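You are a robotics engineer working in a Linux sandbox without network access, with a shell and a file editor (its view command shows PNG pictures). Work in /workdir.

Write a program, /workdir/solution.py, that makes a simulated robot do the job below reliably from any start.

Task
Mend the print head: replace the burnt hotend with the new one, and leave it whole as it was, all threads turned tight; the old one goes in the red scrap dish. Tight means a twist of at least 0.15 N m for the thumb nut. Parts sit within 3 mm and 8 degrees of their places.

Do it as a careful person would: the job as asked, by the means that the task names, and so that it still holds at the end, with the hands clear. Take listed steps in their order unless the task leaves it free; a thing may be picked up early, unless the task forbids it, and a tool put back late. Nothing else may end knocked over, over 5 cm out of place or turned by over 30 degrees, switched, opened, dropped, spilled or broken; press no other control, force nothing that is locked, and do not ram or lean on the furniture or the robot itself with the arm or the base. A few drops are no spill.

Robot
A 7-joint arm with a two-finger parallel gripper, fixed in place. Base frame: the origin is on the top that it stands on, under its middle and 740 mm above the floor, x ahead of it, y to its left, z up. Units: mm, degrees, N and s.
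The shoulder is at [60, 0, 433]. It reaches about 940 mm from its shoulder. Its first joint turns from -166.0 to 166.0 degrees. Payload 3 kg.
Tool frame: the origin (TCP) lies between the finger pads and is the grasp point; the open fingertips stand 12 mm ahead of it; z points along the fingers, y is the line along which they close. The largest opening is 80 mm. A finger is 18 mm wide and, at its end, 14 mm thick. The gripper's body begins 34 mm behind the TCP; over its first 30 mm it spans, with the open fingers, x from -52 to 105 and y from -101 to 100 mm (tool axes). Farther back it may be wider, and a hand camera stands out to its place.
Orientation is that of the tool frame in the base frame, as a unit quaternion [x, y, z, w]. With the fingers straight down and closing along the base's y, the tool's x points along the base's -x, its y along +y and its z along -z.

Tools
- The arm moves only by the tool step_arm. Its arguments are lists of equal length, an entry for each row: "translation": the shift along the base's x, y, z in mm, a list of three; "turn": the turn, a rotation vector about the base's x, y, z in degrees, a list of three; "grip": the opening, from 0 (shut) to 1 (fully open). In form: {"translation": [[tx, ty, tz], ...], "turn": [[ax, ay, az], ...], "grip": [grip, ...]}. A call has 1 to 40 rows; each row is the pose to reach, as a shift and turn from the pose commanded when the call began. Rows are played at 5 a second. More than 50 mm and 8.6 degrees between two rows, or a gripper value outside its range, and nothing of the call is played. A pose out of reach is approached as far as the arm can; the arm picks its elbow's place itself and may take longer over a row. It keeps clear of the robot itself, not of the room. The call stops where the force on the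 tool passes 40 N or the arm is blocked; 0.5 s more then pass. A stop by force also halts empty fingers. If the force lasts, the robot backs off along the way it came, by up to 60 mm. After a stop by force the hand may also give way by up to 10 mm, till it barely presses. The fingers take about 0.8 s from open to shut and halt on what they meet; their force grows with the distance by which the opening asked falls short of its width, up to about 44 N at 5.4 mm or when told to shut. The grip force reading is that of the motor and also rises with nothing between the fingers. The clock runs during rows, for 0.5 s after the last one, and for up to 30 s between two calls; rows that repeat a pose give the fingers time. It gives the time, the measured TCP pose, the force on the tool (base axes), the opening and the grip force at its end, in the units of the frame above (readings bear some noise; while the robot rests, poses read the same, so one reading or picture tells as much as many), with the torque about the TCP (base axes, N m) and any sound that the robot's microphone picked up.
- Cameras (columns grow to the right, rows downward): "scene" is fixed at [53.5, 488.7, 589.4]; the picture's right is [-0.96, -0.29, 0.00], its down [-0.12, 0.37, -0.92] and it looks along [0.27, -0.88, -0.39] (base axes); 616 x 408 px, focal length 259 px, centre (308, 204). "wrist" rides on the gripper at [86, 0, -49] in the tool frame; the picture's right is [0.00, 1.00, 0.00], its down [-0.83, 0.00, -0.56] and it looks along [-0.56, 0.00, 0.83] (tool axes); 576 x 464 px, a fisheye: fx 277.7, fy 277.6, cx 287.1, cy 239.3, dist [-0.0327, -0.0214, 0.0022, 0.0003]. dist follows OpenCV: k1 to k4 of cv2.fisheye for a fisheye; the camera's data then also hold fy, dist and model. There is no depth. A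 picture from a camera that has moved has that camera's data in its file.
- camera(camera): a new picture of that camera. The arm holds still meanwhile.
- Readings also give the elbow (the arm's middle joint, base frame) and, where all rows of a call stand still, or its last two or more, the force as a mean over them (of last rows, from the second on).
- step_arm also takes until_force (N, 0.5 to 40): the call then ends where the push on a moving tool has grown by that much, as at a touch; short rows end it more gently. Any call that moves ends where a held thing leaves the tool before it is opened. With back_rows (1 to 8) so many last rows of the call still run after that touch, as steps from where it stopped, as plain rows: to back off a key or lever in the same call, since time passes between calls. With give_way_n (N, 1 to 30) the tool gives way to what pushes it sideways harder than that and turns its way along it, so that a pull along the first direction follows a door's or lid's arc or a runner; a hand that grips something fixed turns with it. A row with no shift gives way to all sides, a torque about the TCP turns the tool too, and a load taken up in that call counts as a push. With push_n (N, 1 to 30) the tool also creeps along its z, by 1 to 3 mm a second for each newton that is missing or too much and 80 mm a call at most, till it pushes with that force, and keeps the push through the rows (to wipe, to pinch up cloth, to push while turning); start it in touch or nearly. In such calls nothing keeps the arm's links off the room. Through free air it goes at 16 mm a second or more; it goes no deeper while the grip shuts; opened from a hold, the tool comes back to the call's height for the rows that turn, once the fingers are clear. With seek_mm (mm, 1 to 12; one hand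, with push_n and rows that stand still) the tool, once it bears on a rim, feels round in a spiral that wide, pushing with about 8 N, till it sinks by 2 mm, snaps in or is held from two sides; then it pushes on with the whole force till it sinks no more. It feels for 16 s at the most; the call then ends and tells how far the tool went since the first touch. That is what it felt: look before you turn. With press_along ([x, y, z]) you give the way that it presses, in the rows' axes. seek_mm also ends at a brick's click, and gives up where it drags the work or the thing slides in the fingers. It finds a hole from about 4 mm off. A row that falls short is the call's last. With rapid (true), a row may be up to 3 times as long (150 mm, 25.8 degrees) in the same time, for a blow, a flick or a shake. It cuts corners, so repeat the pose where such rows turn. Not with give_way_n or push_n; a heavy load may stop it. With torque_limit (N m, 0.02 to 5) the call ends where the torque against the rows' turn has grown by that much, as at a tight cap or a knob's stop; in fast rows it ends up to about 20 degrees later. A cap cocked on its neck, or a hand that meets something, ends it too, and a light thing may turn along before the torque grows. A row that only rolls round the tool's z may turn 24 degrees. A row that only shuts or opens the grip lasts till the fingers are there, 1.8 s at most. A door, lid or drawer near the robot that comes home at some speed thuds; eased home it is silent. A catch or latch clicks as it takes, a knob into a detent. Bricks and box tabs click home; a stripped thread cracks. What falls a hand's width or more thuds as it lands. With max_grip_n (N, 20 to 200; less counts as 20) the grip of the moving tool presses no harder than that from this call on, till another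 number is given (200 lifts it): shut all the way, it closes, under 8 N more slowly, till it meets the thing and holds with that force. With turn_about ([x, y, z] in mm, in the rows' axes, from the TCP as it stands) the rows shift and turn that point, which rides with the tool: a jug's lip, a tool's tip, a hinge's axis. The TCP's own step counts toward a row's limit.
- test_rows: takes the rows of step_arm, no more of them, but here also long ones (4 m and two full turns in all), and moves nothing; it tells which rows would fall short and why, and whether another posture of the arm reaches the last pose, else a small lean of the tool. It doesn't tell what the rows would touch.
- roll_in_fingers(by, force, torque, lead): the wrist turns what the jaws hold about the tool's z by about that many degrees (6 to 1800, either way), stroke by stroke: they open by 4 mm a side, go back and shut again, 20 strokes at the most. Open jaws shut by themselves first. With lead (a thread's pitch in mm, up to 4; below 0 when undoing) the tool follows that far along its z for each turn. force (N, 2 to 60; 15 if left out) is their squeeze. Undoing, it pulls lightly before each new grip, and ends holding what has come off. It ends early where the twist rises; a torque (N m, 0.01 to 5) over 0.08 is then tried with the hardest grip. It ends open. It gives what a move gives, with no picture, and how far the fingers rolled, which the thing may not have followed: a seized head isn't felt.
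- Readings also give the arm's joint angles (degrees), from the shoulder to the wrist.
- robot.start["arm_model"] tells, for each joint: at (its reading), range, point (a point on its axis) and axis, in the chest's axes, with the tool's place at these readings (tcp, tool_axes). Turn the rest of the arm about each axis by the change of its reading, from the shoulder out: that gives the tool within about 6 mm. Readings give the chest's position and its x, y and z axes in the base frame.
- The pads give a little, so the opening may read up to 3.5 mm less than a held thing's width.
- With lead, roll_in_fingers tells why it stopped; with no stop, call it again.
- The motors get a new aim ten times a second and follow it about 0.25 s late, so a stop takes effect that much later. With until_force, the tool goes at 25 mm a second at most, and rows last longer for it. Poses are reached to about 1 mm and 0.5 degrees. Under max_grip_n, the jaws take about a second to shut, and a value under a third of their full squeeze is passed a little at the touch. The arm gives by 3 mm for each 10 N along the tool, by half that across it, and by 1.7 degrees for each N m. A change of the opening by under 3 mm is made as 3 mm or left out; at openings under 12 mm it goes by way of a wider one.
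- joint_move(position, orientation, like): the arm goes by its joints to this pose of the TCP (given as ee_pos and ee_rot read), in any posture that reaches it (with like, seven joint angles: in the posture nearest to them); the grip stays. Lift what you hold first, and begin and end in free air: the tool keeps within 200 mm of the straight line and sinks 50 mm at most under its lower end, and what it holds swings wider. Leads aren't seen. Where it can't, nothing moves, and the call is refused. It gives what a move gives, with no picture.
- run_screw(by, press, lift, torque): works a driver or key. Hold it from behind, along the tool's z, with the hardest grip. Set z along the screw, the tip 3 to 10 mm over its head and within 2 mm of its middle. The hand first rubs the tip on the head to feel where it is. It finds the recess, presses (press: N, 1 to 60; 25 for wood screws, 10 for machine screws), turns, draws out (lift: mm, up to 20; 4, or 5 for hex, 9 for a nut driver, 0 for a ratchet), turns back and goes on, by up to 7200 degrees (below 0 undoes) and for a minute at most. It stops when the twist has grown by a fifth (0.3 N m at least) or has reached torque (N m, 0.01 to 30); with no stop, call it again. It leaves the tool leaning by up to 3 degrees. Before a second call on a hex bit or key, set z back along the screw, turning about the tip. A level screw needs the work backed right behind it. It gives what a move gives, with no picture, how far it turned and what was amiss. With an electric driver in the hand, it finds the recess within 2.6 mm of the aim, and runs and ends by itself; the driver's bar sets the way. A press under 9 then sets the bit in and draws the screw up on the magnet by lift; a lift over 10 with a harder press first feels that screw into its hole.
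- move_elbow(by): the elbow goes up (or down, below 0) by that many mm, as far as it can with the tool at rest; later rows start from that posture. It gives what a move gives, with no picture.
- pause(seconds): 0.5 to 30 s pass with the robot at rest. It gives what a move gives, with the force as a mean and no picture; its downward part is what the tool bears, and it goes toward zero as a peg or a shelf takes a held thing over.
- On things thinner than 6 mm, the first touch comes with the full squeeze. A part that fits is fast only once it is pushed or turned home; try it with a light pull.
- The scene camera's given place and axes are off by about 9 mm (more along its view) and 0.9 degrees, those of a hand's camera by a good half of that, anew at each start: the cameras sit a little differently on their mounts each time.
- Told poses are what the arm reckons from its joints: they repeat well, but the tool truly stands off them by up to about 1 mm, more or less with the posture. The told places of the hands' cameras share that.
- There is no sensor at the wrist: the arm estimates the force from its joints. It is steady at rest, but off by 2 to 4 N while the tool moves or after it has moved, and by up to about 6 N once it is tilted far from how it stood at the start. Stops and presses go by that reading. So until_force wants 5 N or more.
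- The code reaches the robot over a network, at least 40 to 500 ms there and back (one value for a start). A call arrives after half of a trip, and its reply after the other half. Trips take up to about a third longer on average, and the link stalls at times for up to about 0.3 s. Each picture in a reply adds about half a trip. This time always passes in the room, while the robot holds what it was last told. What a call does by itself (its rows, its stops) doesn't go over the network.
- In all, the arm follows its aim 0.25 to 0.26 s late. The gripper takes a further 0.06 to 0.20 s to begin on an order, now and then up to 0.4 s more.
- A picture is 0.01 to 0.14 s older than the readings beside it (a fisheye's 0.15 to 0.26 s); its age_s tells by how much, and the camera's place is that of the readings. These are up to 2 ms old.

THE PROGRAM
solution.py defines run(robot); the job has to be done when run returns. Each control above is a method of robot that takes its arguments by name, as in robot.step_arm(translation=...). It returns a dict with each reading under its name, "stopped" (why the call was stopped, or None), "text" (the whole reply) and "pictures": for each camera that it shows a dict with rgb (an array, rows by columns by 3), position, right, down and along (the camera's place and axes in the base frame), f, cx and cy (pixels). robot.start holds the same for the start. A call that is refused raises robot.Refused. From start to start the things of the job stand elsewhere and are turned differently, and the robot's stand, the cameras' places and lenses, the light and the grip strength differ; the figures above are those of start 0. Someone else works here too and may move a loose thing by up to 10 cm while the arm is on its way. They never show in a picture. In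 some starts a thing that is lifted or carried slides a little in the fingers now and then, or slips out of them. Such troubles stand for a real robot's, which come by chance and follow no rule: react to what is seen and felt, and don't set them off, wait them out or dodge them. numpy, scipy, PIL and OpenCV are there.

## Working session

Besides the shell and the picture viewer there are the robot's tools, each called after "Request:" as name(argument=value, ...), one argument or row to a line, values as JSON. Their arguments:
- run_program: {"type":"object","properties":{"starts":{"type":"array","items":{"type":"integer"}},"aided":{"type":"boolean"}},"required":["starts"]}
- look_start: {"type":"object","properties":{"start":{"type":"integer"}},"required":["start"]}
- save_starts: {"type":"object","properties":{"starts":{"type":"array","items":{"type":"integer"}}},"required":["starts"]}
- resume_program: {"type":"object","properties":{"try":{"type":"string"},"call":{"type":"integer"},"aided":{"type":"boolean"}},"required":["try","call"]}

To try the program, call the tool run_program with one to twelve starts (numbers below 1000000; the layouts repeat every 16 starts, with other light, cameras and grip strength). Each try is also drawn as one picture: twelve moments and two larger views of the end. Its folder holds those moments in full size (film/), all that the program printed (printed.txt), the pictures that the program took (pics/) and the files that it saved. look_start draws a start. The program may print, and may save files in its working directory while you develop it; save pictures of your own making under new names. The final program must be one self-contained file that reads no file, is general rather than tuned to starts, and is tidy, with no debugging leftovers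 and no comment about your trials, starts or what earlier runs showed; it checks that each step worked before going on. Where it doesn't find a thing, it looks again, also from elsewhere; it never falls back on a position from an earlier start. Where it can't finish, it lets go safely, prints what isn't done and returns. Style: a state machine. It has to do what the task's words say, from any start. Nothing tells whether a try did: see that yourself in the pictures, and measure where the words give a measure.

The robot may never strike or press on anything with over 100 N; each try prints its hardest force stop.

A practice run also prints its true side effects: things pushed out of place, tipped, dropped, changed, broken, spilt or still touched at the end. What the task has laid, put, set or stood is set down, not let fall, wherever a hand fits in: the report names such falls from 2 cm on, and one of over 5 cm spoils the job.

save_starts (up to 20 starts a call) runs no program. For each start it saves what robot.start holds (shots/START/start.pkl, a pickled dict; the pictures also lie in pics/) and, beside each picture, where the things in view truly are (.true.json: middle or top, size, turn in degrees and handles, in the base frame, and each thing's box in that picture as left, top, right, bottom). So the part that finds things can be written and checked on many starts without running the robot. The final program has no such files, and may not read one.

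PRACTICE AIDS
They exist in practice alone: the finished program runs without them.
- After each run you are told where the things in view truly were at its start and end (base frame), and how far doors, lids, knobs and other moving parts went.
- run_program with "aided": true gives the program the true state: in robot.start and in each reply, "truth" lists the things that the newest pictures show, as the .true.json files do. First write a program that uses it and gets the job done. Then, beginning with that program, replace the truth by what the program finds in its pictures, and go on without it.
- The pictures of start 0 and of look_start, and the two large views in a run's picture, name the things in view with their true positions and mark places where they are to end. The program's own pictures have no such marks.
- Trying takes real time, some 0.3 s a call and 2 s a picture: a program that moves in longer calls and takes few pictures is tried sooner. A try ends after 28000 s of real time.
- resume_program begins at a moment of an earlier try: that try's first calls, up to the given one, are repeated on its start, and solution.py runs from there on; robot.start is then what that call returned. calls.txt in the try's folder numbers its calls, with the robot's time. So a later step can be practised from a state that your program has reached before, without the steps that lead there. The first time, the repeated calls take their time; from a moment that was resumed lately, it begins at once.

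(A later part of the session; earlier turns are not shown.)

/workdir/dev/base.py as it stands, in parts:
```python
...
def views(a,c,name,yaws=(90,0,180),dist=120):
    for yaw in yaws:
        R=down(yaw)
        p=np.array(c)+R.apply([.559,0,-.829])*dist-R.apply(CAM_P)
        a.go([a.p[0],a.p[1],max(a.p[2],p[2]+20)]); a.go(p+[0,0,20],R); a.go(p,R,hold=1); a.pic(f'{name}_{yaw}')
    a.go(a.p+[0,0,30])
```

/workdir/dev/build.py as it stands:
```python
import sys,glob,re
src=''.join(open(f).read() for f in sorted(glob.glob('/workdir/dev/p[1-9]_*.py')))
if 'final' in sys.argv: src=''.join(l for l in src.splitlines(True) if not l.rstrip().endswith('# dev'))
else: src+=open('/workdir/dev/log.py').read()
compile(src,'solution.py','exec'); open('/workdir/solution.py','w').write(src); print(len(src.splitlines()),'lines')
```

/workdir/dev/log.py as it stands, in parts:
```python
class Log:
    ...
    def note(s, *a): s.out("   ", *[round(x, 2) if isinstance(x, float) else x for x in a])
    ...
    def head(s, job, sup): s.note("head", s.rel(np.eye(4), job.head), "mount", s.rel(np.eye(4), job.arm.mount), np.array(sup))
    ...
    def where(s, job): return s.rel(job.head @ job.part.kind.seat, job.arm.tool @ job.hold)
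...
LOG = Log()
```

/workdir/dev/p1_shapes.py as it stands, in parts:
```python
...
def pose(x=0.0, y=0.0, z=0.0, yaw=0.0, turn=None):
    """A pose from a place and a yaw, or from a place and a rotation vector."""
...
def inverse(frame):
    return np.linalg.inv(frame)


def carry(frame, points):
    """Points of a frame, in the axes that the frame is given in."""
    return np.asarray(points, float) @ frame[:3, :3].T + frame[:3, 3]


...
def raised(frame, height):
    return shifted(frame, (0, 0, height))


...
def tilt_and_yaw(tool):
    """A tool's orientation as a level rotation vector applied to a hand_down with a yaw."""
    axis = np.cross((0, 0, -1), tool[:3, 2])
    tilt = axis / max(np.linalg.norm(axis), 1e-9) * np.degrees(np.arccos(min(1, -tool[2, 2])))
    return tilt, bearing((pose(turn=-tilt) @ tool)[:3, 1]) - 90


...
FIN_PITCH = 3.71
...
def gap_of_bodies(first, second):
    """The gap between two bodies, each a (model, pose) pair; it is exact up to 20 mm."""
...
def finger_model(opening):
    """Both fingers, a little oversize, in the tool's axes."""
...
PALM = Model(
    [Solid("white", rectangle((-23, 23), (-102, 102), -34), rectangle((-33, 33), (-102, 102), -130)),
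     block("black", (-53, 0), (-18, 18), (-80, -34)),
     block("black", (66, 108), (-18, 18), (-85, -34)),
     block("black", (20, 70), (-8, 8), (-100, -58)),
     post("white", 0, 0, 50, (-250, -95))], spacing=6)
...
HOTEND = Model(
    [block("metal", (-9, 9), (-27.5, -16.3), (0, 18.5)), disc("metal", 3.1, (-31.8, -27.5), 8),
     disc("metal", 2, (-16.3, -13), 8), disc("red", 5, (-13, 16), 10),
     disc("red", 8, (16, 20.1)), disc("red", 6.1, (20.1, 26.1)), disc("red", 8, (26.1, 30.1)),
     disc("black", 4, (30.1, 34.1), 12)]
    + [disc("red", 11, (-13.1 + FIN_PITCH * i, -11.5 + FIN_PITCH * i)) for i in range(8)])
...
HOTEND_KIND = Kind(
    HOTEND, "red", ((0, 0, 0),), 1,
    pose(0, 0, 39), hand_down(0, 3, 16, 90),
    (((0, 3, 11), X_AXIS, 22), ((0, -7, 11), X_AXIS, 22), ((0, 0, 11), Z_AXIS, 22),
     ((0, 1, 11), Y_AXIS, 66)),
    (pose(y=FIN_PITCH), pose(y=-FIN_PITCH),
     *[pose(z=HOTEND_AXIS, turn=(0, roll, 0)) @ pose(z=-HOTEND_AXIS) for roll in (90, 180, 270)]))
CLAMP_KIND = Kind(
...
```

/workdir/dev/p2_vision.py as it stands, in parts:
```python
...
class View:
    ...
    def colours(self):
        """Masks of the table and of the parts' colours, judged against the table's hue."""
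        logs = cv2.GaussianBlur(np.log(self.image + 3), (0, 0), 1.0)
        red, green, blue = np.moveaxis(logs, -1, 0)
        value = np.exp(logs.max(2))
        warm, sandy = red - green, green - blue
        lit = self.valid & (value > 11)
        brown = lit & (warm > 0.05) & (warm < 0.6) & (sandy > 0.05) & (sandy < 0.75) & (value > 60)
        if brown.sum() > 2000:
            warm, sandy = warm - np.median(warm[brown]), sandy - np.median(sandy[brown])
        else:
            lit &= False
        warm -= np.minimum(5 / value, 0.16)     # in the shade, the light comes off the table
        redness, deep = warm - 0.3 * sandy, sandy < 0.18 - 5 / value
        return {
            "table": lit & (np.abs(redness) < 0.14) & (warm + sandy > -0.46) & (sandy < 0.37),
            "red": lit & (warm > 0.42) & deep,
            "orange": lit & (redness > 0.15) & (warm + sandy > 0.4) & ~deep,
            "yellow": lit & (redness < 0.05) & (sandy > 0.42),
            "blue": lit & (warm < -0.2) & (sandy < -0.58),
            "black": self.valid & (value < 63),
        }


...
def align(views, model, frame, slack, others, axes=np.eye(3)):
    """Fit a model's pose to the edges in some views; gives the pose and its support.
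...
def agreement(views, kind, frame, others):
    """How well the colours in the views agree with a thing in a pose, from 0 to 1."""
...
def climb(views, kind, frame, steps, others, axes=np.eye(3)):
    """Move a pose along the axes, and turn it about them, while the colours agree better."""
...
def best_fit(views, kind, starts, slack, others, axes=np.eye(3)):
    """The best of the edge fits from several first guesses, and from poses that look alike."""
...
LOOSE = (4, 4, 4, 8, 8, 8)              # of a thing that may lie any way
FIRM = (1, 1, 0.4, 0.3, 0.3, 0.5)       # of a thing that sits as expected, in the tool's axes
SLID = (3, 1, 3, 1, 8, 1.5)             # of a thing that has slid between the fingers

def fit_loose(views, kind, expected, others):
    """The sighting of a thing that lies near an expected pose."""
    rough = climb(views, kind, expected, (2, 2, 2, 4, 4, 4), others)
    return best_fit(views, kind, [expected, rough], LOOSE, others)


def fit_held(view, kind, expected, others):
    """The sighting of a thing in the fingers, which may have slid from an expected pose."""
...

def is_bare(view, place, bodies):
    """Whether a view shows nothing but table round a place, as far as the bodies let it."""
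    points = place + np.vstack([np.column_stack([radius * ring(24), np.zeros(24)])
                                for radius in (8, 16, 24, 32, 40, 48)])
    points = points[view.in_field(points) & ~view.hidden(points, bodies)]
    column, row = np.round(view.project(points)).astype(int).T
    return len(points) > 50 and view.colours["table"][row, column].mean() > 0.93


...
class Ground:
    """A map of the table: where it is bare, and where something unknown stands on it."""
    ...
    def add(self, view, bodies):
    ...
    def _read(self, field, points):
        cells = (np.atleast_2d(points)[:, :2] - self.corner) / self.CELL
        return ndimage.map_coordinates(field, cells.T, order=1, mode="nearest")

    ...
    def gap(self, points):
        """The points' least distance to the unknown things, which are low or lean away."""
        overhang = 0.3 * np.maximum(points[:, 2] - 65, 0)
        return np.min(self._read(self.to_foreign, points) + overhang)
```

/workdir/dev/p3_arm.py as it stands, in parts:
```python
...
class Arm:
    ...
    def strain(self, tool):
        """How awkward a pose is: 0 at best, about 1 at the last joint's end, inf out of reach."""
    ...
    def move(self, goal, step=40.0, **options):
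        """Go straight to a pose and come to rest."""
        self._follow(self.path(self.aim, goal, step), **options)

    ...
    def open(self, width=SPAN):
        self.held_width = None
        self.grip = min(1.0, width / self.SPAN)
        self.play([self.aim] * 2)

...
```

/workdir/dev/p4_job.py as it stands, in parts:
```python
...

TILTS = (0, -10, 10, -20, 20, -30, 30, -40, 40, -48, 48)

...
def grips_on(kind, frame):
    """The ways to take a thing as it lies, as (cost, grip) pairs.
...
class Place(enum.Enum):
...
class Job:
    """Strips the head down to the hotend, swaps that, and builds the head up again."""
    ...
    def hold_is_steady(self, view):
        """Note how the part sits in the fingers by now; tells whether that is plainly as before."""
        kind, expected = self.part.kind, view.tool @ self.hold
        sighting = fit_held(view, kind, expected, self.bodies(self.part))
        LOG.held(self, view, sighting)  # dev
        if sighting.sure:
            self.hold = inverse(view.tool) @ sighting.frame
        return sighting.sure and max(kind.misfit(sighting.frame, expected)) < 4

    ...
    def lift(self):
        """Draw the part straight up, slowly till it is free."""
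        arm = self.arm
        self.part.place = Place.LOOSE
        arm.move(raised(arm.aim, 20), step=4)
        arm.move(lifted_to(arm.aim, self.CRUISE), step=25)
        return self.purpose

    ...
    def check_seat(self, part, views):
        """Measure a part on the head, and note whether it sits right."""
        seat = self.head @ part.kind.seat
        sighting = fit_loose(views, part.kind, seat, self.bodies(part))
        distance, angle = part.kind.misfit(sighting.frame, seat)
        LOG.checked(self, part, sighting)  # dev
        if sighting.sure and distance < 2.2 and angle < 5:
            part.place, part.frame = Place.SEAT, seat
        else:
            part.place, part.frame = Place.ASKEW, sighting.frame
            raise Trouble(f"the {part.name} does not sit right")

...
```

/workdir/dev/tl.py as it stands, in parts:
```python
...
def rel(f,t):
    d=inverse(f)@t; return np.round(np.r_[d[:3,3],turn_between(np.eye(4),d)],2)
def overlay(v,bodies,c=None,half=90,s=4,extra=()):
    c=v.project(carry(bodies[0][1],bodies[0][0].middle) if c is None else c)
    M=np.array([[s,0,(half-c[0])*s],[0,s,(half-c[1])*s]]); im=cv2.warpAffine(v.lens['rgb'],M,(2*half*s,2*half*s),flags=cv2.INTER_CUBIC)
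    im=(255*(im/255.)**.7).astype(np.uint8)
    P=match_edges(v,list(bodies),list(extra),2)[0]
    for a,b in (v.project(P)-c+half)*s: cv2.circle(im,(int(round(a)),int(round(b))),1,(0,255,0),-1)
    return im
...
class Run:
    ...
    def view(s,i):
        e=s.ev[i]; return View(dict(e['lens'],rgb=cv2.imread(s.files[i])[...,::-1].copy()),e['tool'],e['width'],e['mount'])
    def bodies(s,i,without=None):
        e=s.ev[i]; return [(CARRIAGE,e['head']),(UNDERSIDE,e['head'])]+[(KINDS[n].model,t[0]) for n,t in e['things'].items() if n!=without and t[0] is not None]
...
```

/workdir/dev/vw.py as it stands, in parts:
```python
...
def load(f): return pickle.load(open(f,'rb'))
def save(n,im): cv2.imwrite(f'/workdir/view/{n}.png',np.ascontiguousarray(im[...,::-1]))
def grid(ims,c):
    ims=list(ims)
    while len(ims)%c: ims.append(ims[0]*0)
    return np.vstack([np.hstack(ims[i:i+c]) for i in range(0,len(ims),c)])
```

View /workdir/view/a.png

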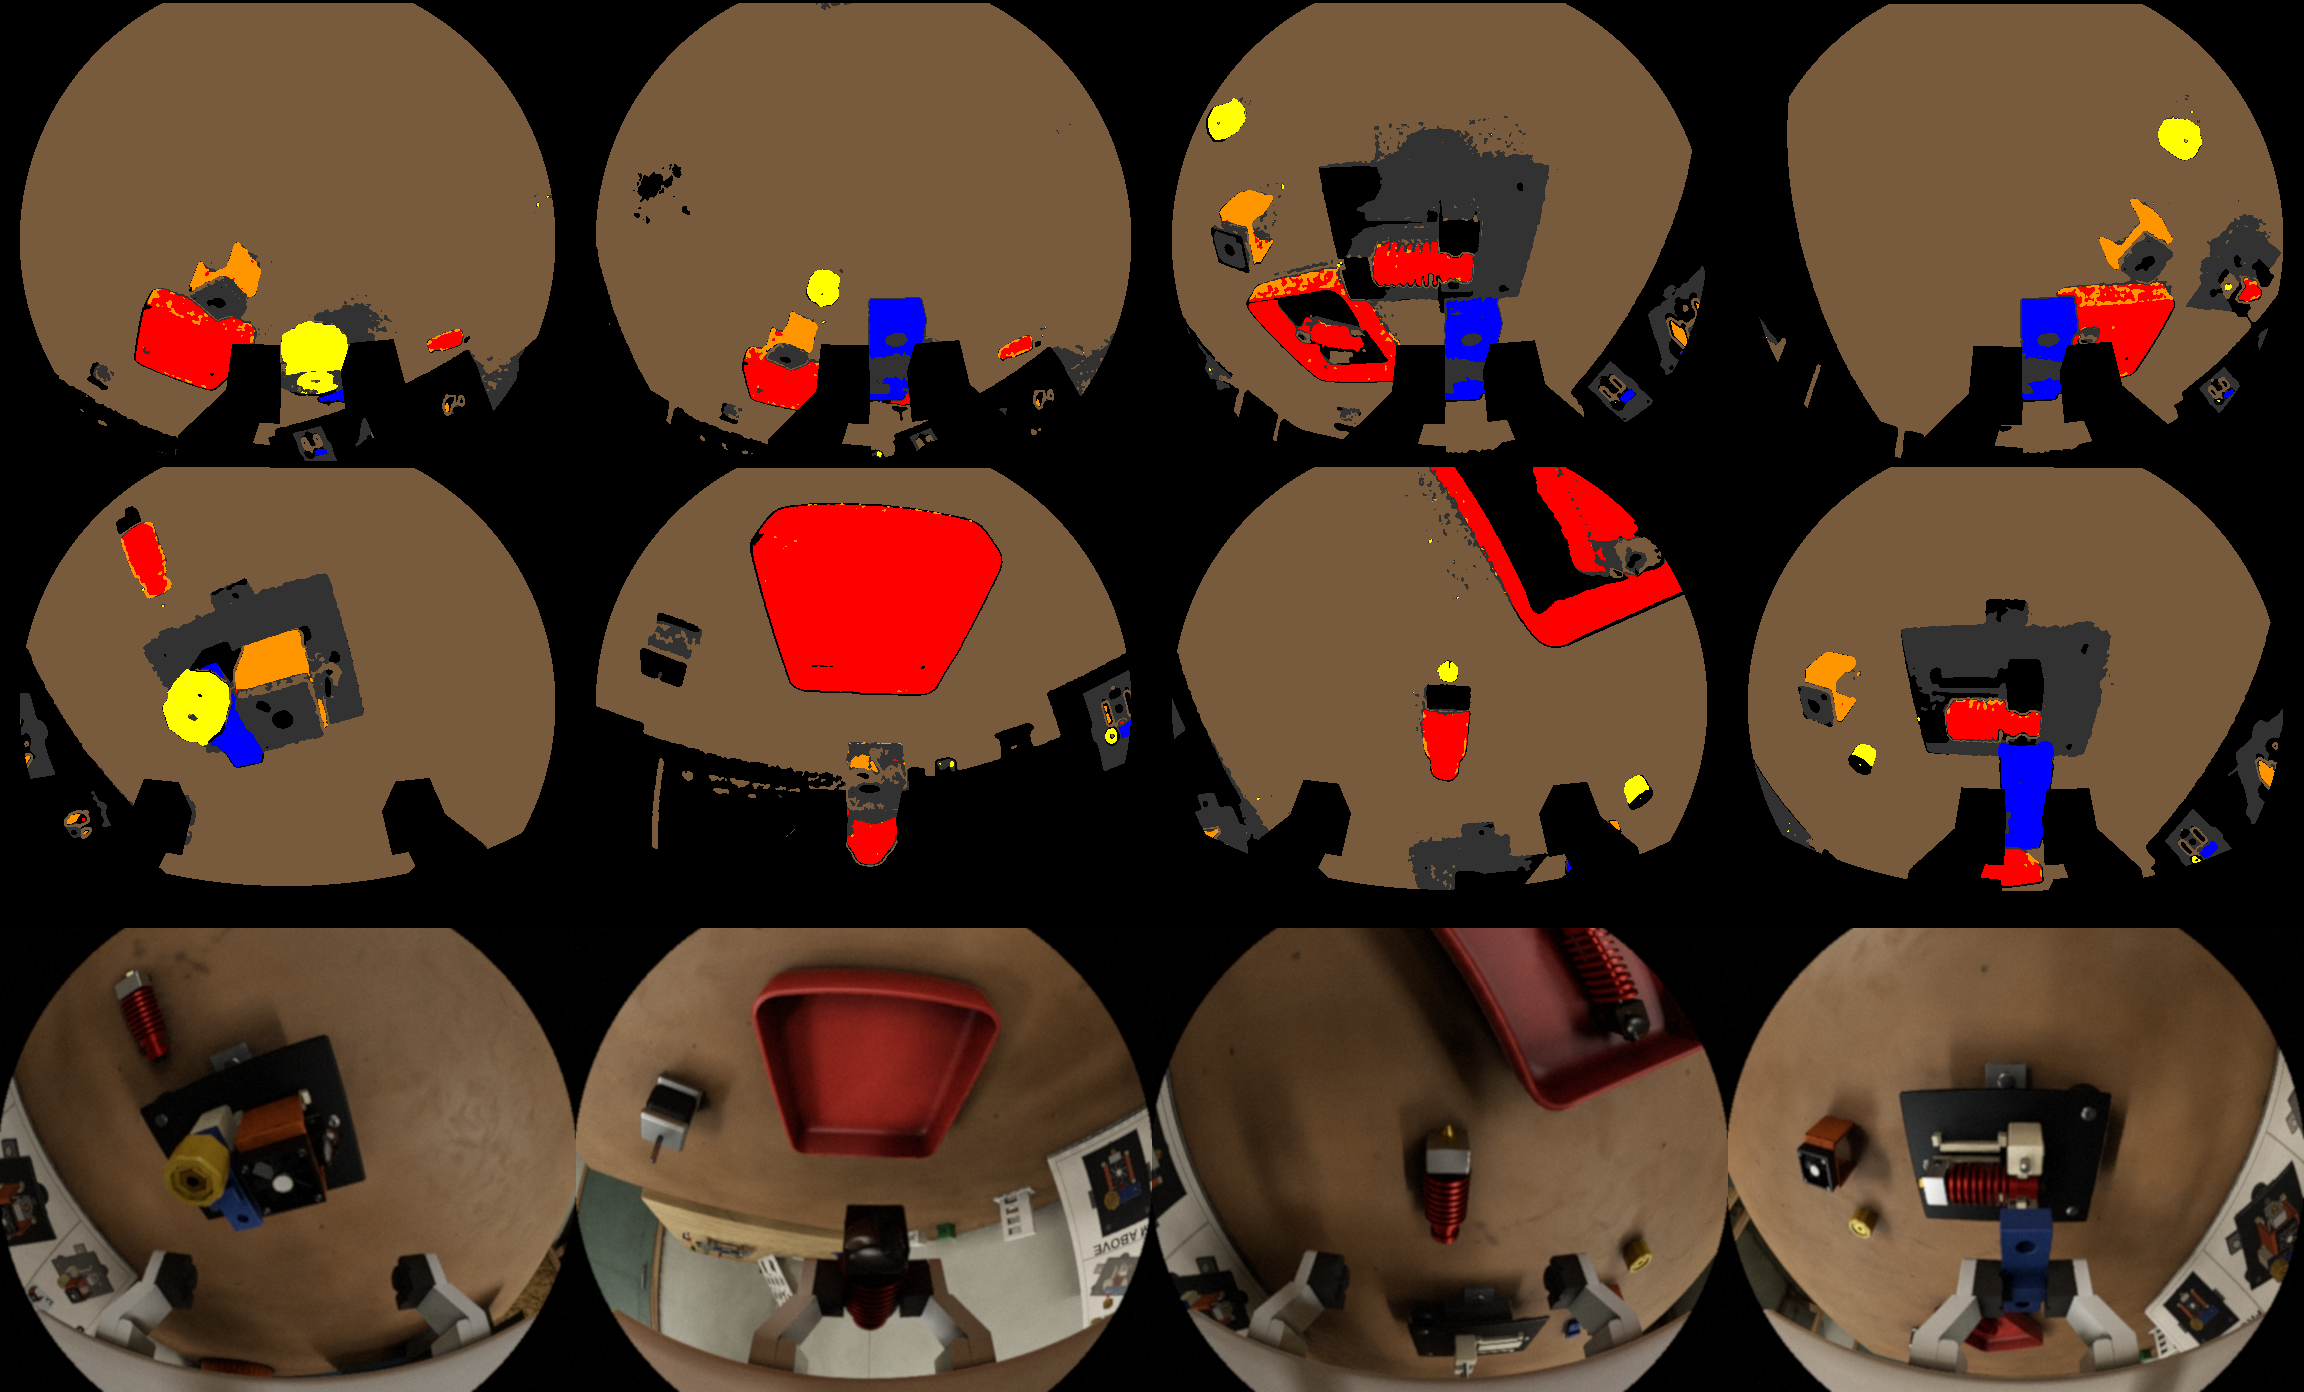

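```bash
cd /workdir/dev; sed -i 's/"red": lit & (warm > 0.42) & deep,/"red": lit \& (warm > 0.05) \& (warm - sandy > 0.42) \& deep,/' p2_vision.py; cat > g.py <<'E'
from tl import *
r=Run('026_start2')
I=[i for i,e in enumerate(r.ev) if e['state']=='insert' and e['part']=='new hotend'][0]
v=r.view(I); e=r.ev[I]; f=v.tool@e['hold']; B=r.bodies(I,'new hotend'); ims=[]
for y in np.arange(-4,5,1.):
    g,s=align([v],HOTEND,f@pose(y=y),FIRM,B,v.tool[:3,:3]); print(y,rel(f,g),round(s,2),round(agreement([v],HOTEND_KIND,g,B),2))
for y in (0.65,2.75): ims.append(overlay(v,[(HOTEND,f@pose(y=y))],half=75,s=4))
for i in (I+1,I+2):
    v=r.view(i); ims.append(overlay(v,[(HOTEND,e['head']@HOTEND_KIND.seat)],half=75,s=4,extra=r.bodies(i,'new hotend')))
save('a',grid(ims,4))
E
python g.py; awk '/^insert new hotend call 127/,/^pick_up clamp/' /workdir/runs/026_start2/log.txt | cut -c1-150
```

```text
-4.0 [ 0.1  -4.1   0.2   0.11 -0.06  0.06] 0.48 0.55
-3.0 [ 0.12 -3.8   0.04  0.11 -0.07  0.03] 0.48 0.55
-2.0 [ 0.08 -2.16  0.11 -0.03 -0.07  0.03] 0.51 0.6
-1.0 [ 0.01 -0.54  0.28  0.05 -0.03 -0.01] 0.51 0.65
0.0 [ 0.02 -0.28  0.15  0.08 -0.03 -0.02] 0.51 0.65
1.0 [ 0.02  1.22  0.32 -0.04 -0.02 -0.09] 0.62 0.69
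2.0 [ 0.02  1.28  0.28 -0.09 -0.03 -0.07] 0.62 0.69
3.0 [-0.01  2.72  0.47 -0.09  0.   -0.11] 0.52 0.7
4.0 [-0.03  3.08  0.29 -0.05  0.   -0.09] 0.5 0.7
insert new hotend call 127 t 384.0
        . 128 386.8 [  0.1   3.3 130.1] yaw -270 J3 18.4 J7 -43.8 F [-0.7  0.8  0.2] w 20.7 
        . 129 388.0 [ 0.3  2.7 94.5] yaw 90 J3 15.6 J7 -41.7 F [-1.9  1.6  0.4] w 20.7 
      pic 19 call 130
    firm [ 0.02  2.75  0.48 -0.01 -0.03 -0.18] 0.52 0.63 slid [ 0.07  1.08  0.42  0.05 -0.14 -0.2 ] 0.63 0.58
    held new hotend [ 0.02  2.75  0.48 -0.01 -0.03 -0.18] vs usual [ 0.25  2.75  0.31 -0.16  0.18 -0.03] 0.52 0.63 
        . 131 391.2 [-0.8 -0.3 62.7] yaw 90 J3 13.6 J7 -40.9 F [-0.8  0.1  0.7] w 20.7 
        . 132 392.3 [ 0.   0.7 62.5] yaw 90 J3 13.6 J7 -40.9 F [-0.3 -0.1  1.2] w 20.7 
        . 133 393.3 [ 0.   0.7 62.5] yaw 90 J3 13.6 J7 -40.9 F [-0.3  0.   1.2] w 20.7 
        . 134 394.3 [-0.7 -0.2 62.4] yaw 90 J3 13.6 J7 -40.9 F [-0.5  0.6  1.2] w 20.7 
        . 135 396.1 [-0.1 -0.  60.7] yaw -270 J3 13.3 J7 -40.8 F [-3.4 -0.9  7.6] w 20.7 
        . 136 397.6 [-0.2  0.8 60.7] yaw -270 J3 13.2 J7 -40.5 F [-1.  -2.6  5.4] w 20.7 
        . 137 400.0 [-0.2 -0.5 60.6] yaw -270 J3 13.2 J7 -40.7 F [-0.8  4.4  3.8] w 20.7 
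        . 138 402.4 [-0.2  0.9 60.6] yaw -270 J3 13.2 J7 -40.6 F [-3.1 -3.1  6.6] w 20.7 
    walls [ 0.56 -0.74  0.66] [ 0.17  0.58  5.91 -0.32 -0.14  0.06]
        . 139 403.8 [-0.2  0.9 60.5] yaw -270 J3 13.2 J7 -40.6 F [-1.   2.   4.7] w 20.7 
        . 140 404.9 [-0.3  3.8 62.7] yaw -270 J3 13.4 J7 -40.5 F [-1.6  1.3 -0.3] w 20.7 
        . 141 405.9 [-0.3  3.8 62.6] yaw -270 J3 13.9 J7 -41.1 F [-0.7  0.6  0.5] w 20.7 
        . 142 406.9 [-0.2  3.7 62.6] yaw -270 J3 13.9 J7 -41.1 F [-0.7  0.7  0.5] w 20.7 
        . 143 407.9 [-0.4  2.2 62.7] yaw -270 J3 13.3 J7 -40.6 F [-0.6  1.2 -0.5] w 20.7 
        . 144 409.8 [-0.5  2.  57.8] yaw -270 J3 13.1 J7 -40.5 F [-1.3  2.   0.1] w 20.7 
        . 145 411.4 [-0.5  3.  57.8] yaw 90 J3 13.0 J7 -40.3 F [-0.8 -1.9 -1.3] w 20.7 
        . 146 413.8 [-0.7  1.6 58. ] yaw -270 J3 13.1 J7 -40.5 F [-0.9  3.8 -0.9] w 20.7 
        . 147 416.2 [-0.4  3.1 57.7] yaw 90 J3 13.0 J7 -40.2 F [-0.9 -2.4 -1.7] w 20.7 
    walls [-0.23 -1.63 -0.13] [-0.02  2.78  3.01 -0.32 -0.14 -0.1 ]
        . 148 417.8 [-0.7  1.9 58.8] yaw -270 J3 13.1 J7 -40.5 F [-1.2  0.8  0. ] w 20.7 
        . 149 419.8 [-0.8  1.7 54.7] yaw -270 J3 12.9 J7 -40.3 F [-1.5 -0.8  3.2] w 20.7 
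    seated new hotend [-0.43  1.38  0.01 -0.32 -0.14 -0.02] from goal [-0.43  1.38  0.01 -0.32 -0.14 -0.02] [-1.5 -0.8  3.2]
        . 150 421.0 [-0.8  1.8 52.5] yaw -270 J3 12.6 J7 -40.1 F [0.  0.7 0.5] w 32.7 
        . 151 422.3 [-0.6  1.7 83.4] yaw -270 J3 14.5 J7 -41.0 F [ 0.4  0.3 -0.2] w 32.7 
verify new hotend call 151 t 422.3
        . 152 423.5 [ -1.    1.3 130.1] yaw -270 J3 17.8 J7 -42.9 F [-0.9  0.3  0.1] w 32.7 
        . 153 425.1 [ -1.    1.3 130.2] yaw -270 J3 17.8 J7 -42.9 F [-0.7  0.4  0.2] w 79.6 
        . 154 426.1 [  0.4   9.9 130.3] yaw -270 J3 18.3 J7 -42.9 F [-1.1 -0.3  0.5] w 79.6 
        . 155 427.1 [ -0.4  10.6 117.5] yaw -270 J3 17.5 J7 -42.3 F [0.4 0.9 0.9] w 79.6 
      pic 20 call 156
        . 157 428.2 [  0.2   9.6 130.5] yaw -270 J3 18.3 J7 -42.9 F [0.8 0.5 0.5] w 79.6 
        . 158 431.2 [ 15.3  -0.2 130.1] yaw 10 J3 3.0 J7 22.5 F [-0.1  1.5 -1. ] w 79.6 
        . 159 432.2 [ 14.4  -0.1 118. ] yaw 10 J3 2.8 J7 22.7 F [0.2 0.  0. ] w 79.6 
      pic 21 call 160
    checked new hotend [ 0.22 -0.55  1.75  0.03 -3.46  1.16] 0.54 0.87 
choose new hotend call 160 t 432.2
pick_up clamp call 160 t 432.2
```

View /workdir/view/a.png

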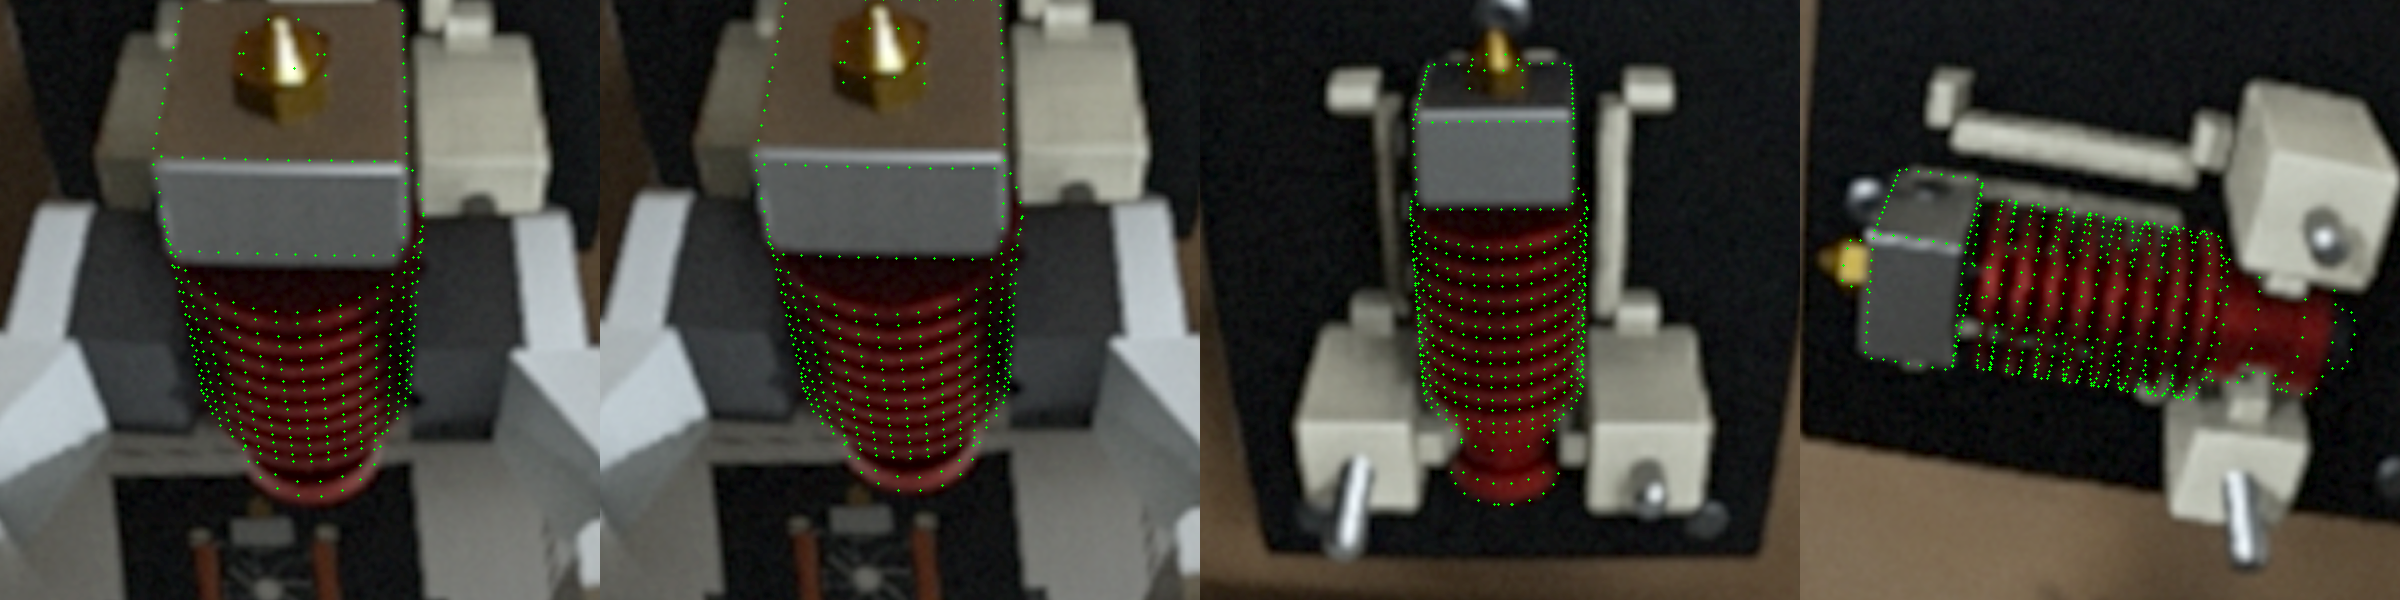

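```bash
cd /workdir/dev; cat > g.py <<'E'
from tl import *
r=Run('026_start4')
I=[i for i,e in enumerate(r.ev) if e['state']=='pick_up']
print(I)
ims=[r.view(i).lens['rgb'] for i in [2,3]+I[:4]]
save('a',grid(ims,3))
E
python g.py; ls /workdir/runs/026_start4/film
```

```text
[14, 15, 16, 17, 18, 19]
00_0s.png
01_13s.png
02_28s.png
03_40s.png
04_51s.png
05_62s.png
06_173s.png
07_247s.png
08_279s.png
09_312s.png
10_347s.png
11_371s.png
```

View /workdir/view/a.png

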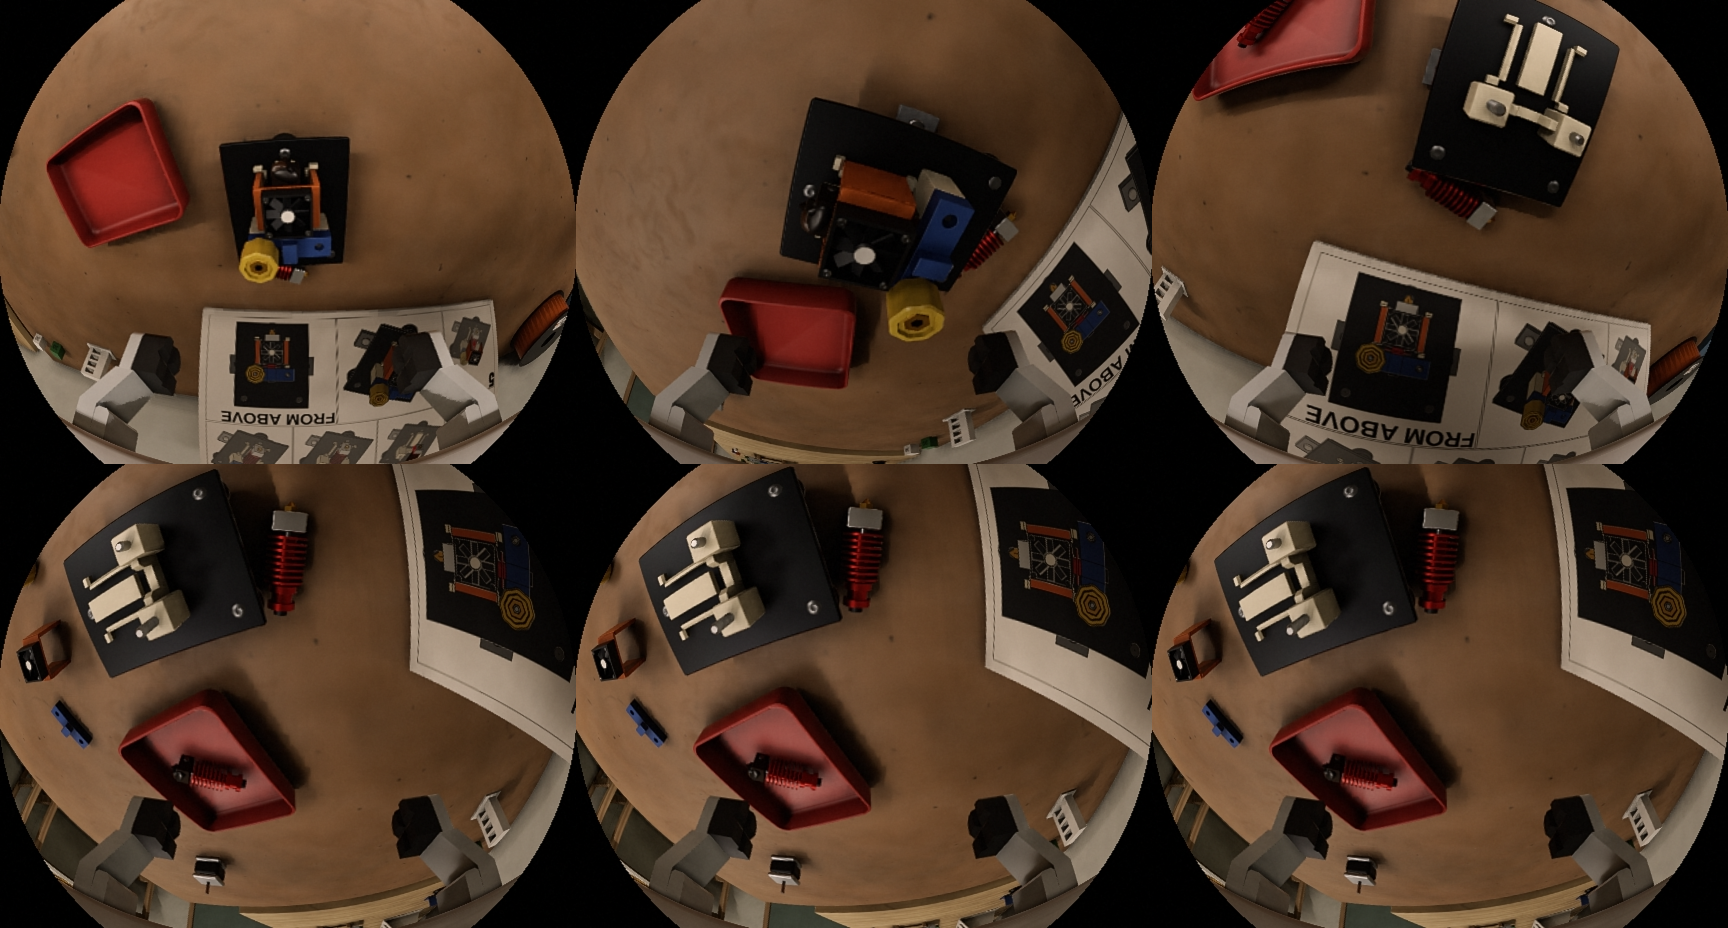

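View /workdir/runs/026_start4/film.png

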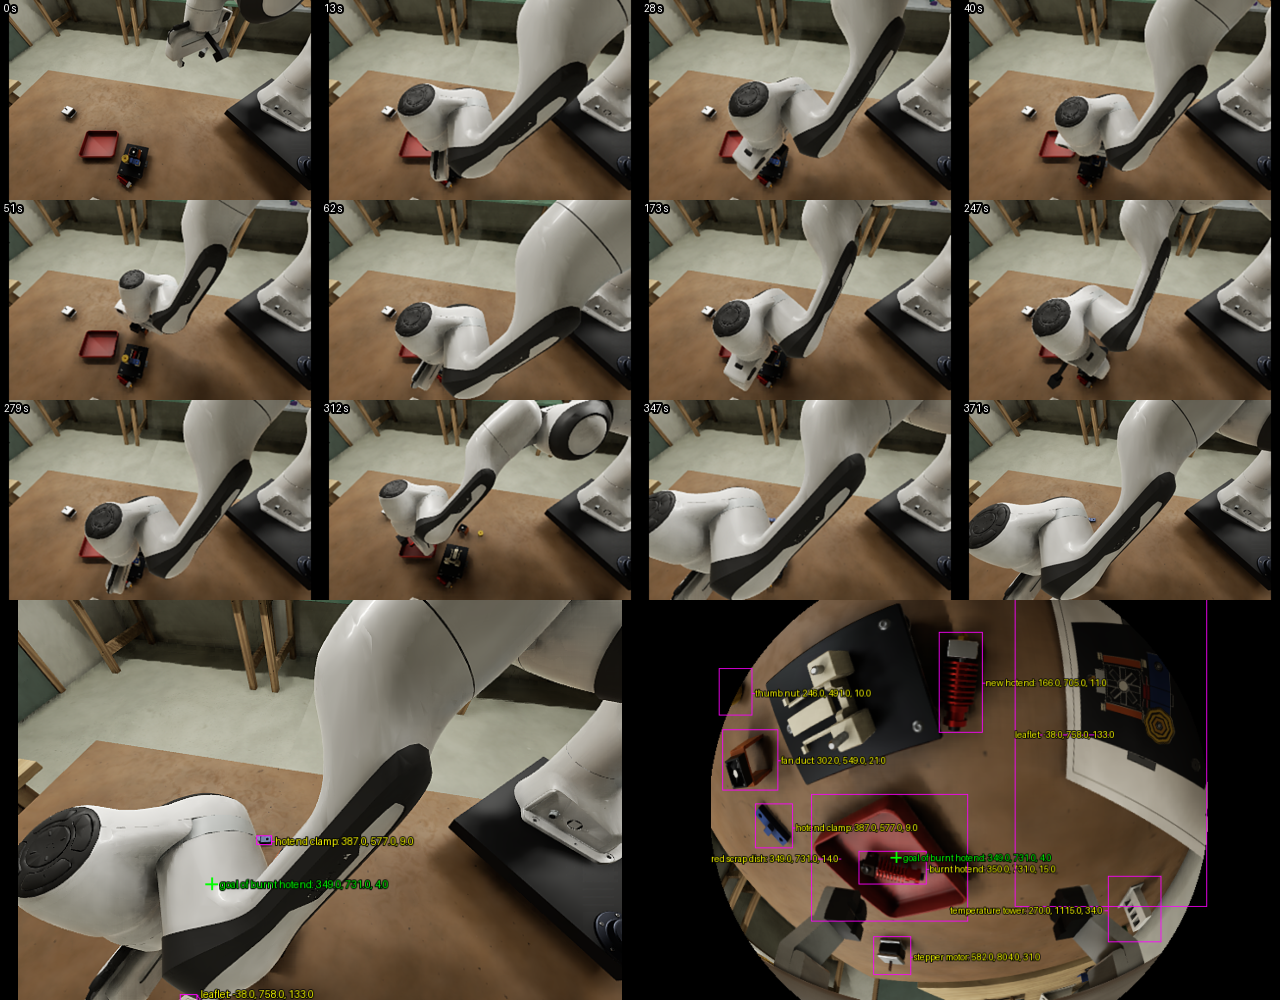

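```bash
cd /workdir/dev; cat >> tl.py <<'E'
class Fake:
    start=load(glob.glob('/workdir/shots/*/start.pkl')[0])
    class Refused(Exception): pass
def job_at(r,i):
    LOG.call=lambda *a:None
    j=Job(Fake); e=r.ev[i]; j.head=e['head']; j.arm.tool=j.arm.aim=e['tool']; j.arm.width=e['width']; j.hold=e['hold']; j.arm.mount=e['mount']
    for t in (j.old,j.dish,*j.stack):
        t.frame,p,t.seat=e['things'][t.name]; t.place=Place[p]
        if t.name==e['part']: j.part=t
    j.ground=Ground(j.head[:3,3])
    for k,q in enumerate(r.ev[:i+1]):
        if q['state']=='measure_head':
            v=r.view(k); v.frame=v.told@e['mount']; j.ground.add(v,r.bodies(min(m for m,z in enumerate(r.ev) if z['state']=='take_off')))
    LOG.job=j
    return j
E
cat > g.py <<'E'
from tl import *
r=Run('026_start4'); j=job_at(r,15); B=j.bodies(j.part); H=inverse(j.head)
print(rel(j.head,j.part.frame))
out=[]
for cost,g in grips_on(HOTEND_KIND,j.part.frame):
    if j.arm.strain(g.tool)==np.inf: continue
    res=[]
    for model in (finger_model(round(g.opening)),PALM):
        res+= [min(carry(g.tool@pose(z=-b),model.points)[:,2].min() for b in(0,)),min(j.ground.gap(carry(g.tool@pose(z=-b),model.points)) for b in(0,20,50)),min(gap_of_bodies((model,g.tool@pose(z=-b)),o) for o in B[:2] for b in (0,20,50)),min(gap_of_bodies((model,g.tool@pose(z=-b)),o) for o in B[2:] for b in (0,))]
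    out.append((min(res[0]+3,res[1],res[2],res[4],res[5],res[6]),cost,g,np.array(res)))
out.sort(key=lambda o:-o[0])
for m,c,g,res in out[:14]: print(round(m,1),round(c,1),g.width,g.opening,rel(j.part.frame,g.tool)[:3],tilt_and_yaw(H@g.tool),res)
f=j.ground.to_foreign; im=np.dstack([np.clip(128-f*2,0,255),np.clip(j.ground.votes*30+100,0,255),(f<0)*255]).astype(np.uint8); save('a',cv2.resize(im,None,fx=4,fy=4,interpolation=0))
for x in range(-100,101,25): print(x,[y for y in range(60,250,2) if j.ground._read(f,carry(j.head,[(x,y,0)]))[0]<0][:1])
E
python g.py
```

```text
[  16.14   86.6    -0.15    0.      0.   -110.93]
-1.0 4.5 66 80.0 [-1.04  1.   16.91] (array([-9.34,  3.57,  0.  ]), np.float64(69.07419442936487)) [ 3.2  41.25  5.52 20.   41.03 14.2  -0.96 20.  ]
-1.0 5.1 66 74 [-1.04  1.   16.91] (array([-9.34,  3.57,  0.  ]), np.float64(69.07419442936487)) [ 3.2  42.21  2.84 20.   41.03 14.2  -0.96 20.  ]
-5.0 4.3 66 80.0 [-0.35  1.   12.97] (array([-9.34,  3.57,  0.  ]), np.float64(69.07419442936487)) [-0.74 41.16  4.53 20.   37.1  14.2  -4.96 20.  ]
-5.0 4.9 66 74 [-0.35  1.   12.97] (array([-9.34,  3.57,  0.  ]), np.float64(69.07419442936487)) [-0.74 42.09  2.59 20.   37.1  14.2  -4.96 20.  ]
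-6.0 4.5 66 80.0 [ 1.04  1.   16.91] (array([ 9.34, -3.57,  0.  ]), np.float64(69.07400746760848)) [ 3.2  53.54  3.4  20.   31.48 31.52 -5.98 16.51]
-6.0 5.1 66 74 [ 1.04  1.   16.91] (array([ 9.34, -3.57,  0.  ]), np.float64(69.07400746760848)) [ 3.2  54.05  1.44 20.   31.48 31.52 -5.98 16.51]
-7.2 3.9 66 80.0 [ 0.  1. 17.] (array([ 0., -0.,  0.]), np.float64(69.07410094880544)) [ 4.85 49.83  4.8  20.   50.85 23.72 -7.15 20.  ]
-7.2 4.5 66 74 [ 0.  1. 17.] (array([ 0., -0.,  0.]), np.float64(69.07410094880544)) [ 4.85 51.13  2.52 20.   50.85 23.72 -7.15 20.  ]
-9.5 4.3 66 80.0 [ 0.35  1.   12.97] (array([ 9.34, -3.57,  0.  ]), np.float64(69.07400746760848)) [-0.74 52.98  3.4  20.   27.54 30.86 -9.48 12.89]
-9.5 4.9 66 74 [ 0.35  1.   12.97] (array([ 9.34, -3.57,  0.  ]), np.float64(69.07400746760848)) [-0.74 53.58  1.44 20.   27.54 30.86 -9.48 12.89]
-11.2 3.7 66 80.0 [ 0.  1. 13.] (array([ 0., -0.,  0.]), np.float64(69.07410094880544)) [  0.85  49.83   4.8   20.    46.85  23.72 -11.15  19.15]
-11.2 4.3 66 74 [ 0.  1. 13.] (array([ 0., -0.,  0.]), np.float64(69.07410094880544)) [  0.85  51.13   2.52  20.    46.85  23.72 -11.15  19.15]
-16.4 5.1 66 80.0 [ 2.05  1.   16.64] (array([18.69, -7.14,  0.  ]), np.float64(69.07391254366098)) [  1.79  53.11   2.29  20.    11.5   40.97 -16.36  10.58]
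-16.4 5.7 66 74 [ 2.05  1.   16.64] (array([18.69, -7.14,  0.  ]), np.float64(69.07391254366098)) [  1.79  53.84  -0.08  20.    11.5   40.97 -16.36  10.58]
-100 [178]
-75 [174]
-50 [172]
-25 [170]
0 [170]
25 [166]
50 [164]
75 [162]
100 [162]
```

```bash
cd /workdir/dev; cat > ed.py <<'E'
class Ed:
    def __init__(s,f): s.f='/workdir/dev/'+f; s.s=open(s.f).read()
    def rep(s,a,b):
        assert s.s.count(a)==1,(s.s.count(a),a); s.s=s.s.replace(a,b); s.save()
    def span(s,a,b,new):
        i=s.s.index(a); assert s.s.count(a)==1,a; j=s.s.index(b,i+1); s.s=s.s[:i]+new+s.s[j:]; s.save()
    def save(s): open(s.f,'w').write(s.s)
E
python - <<'E'
from ed import Ed
e=Ed('p1_shapes.py')
e.rep('''    (pose(y=FIN_PITCH), pose(y=-FIN_PITCH),
''','''    (*[pose(y=fins * FIN_PITCH) for fins in (-1, -0.45, 0.45, 1)],
''')
e=Ed('p2_vision.py')
e.span('def fit_loose(','def is_bare(','''def fit_near(views, kind, expected, others, slack):
    """The sighting of a thing that should have an expected pose, but may have left it."""
    axes = views[0].tool[:3, :3]
    firm = best_fit(views, kind, [expected], FIRM, others, axes)
    rough = climb(views, kind, expected, 0.6 * np.where(np.greater(slack, 2), slack, 0), others, axes)
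    moved = best_fit(views, kind, [expected, rough], slack, others, axes)
    LOG.note("firm", LOG.rel(expected, firm.frame), firm.support, firm.agreement, "moved", LOG.rel(expected, moved.frame), moved.support, moved.agreement)  # dev
    return moved if moved.merit > firm.merit + 0.12 else firm


''')
e=Ed('p4_job.py')
e.rep("sighting = fit_held(view, kind, expected, self.bodies(self.part))","sighting = fit_near([view], kind, expected, self.bodies(self.part), SLID)")
e.rep("sighting = fit_loose(views, part.kind, seat, self.bodies(part))","sighting = fit_near(views, part.kind, seat, self.bodies(part), LOOSE)")
e.rep("TILTS = (0, -10, 10, -20, 20, -30, 30, -40, 40, -48, 48)","TILTS = range(-49, 50, 7)")
e.rep('''        arm.move(raised(arm.aim, 20), step=4)
''','''        arm.move(arm.aim @ pose(z=-20), step=4)
''')
e.rep('''"""Draw the part straight up, slowly till it is free."""''','''"""Draw the part back, slowly till it is free, and take it up."""''')
E
python g.py | head -4; python build.py
```

```text
[  16.14   86.6    -0.15    0.      0.   -110.93]
4.5 4.7 66 80.0 [-1.45  1.   16.82] (array([-13.07,   5.  ,   0.  ]), np.float64(69.07423214241598)) [ 2.6  37.28  5.58 20.   36.84  9.56  4.49 20.  ]
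2.8 5.3 66 74 [-1.45  1.   16.82] (array([-13.07,   5.  ,   0.  ]), np.float64(69.07423214241598)) [ 2.6  38.3   2.78 20.   36.84  9.56  4.49 20.  ]
0.5 4.5 66 80.0 [-0.48  1.   12.94] (array([-13.07,   5.  ,   0.  ]), np.float64(69.07423214241598)) [-1.28 37.39  4.56 20.   32.95  9.72  0.53 20.  ]
1662 lines
```

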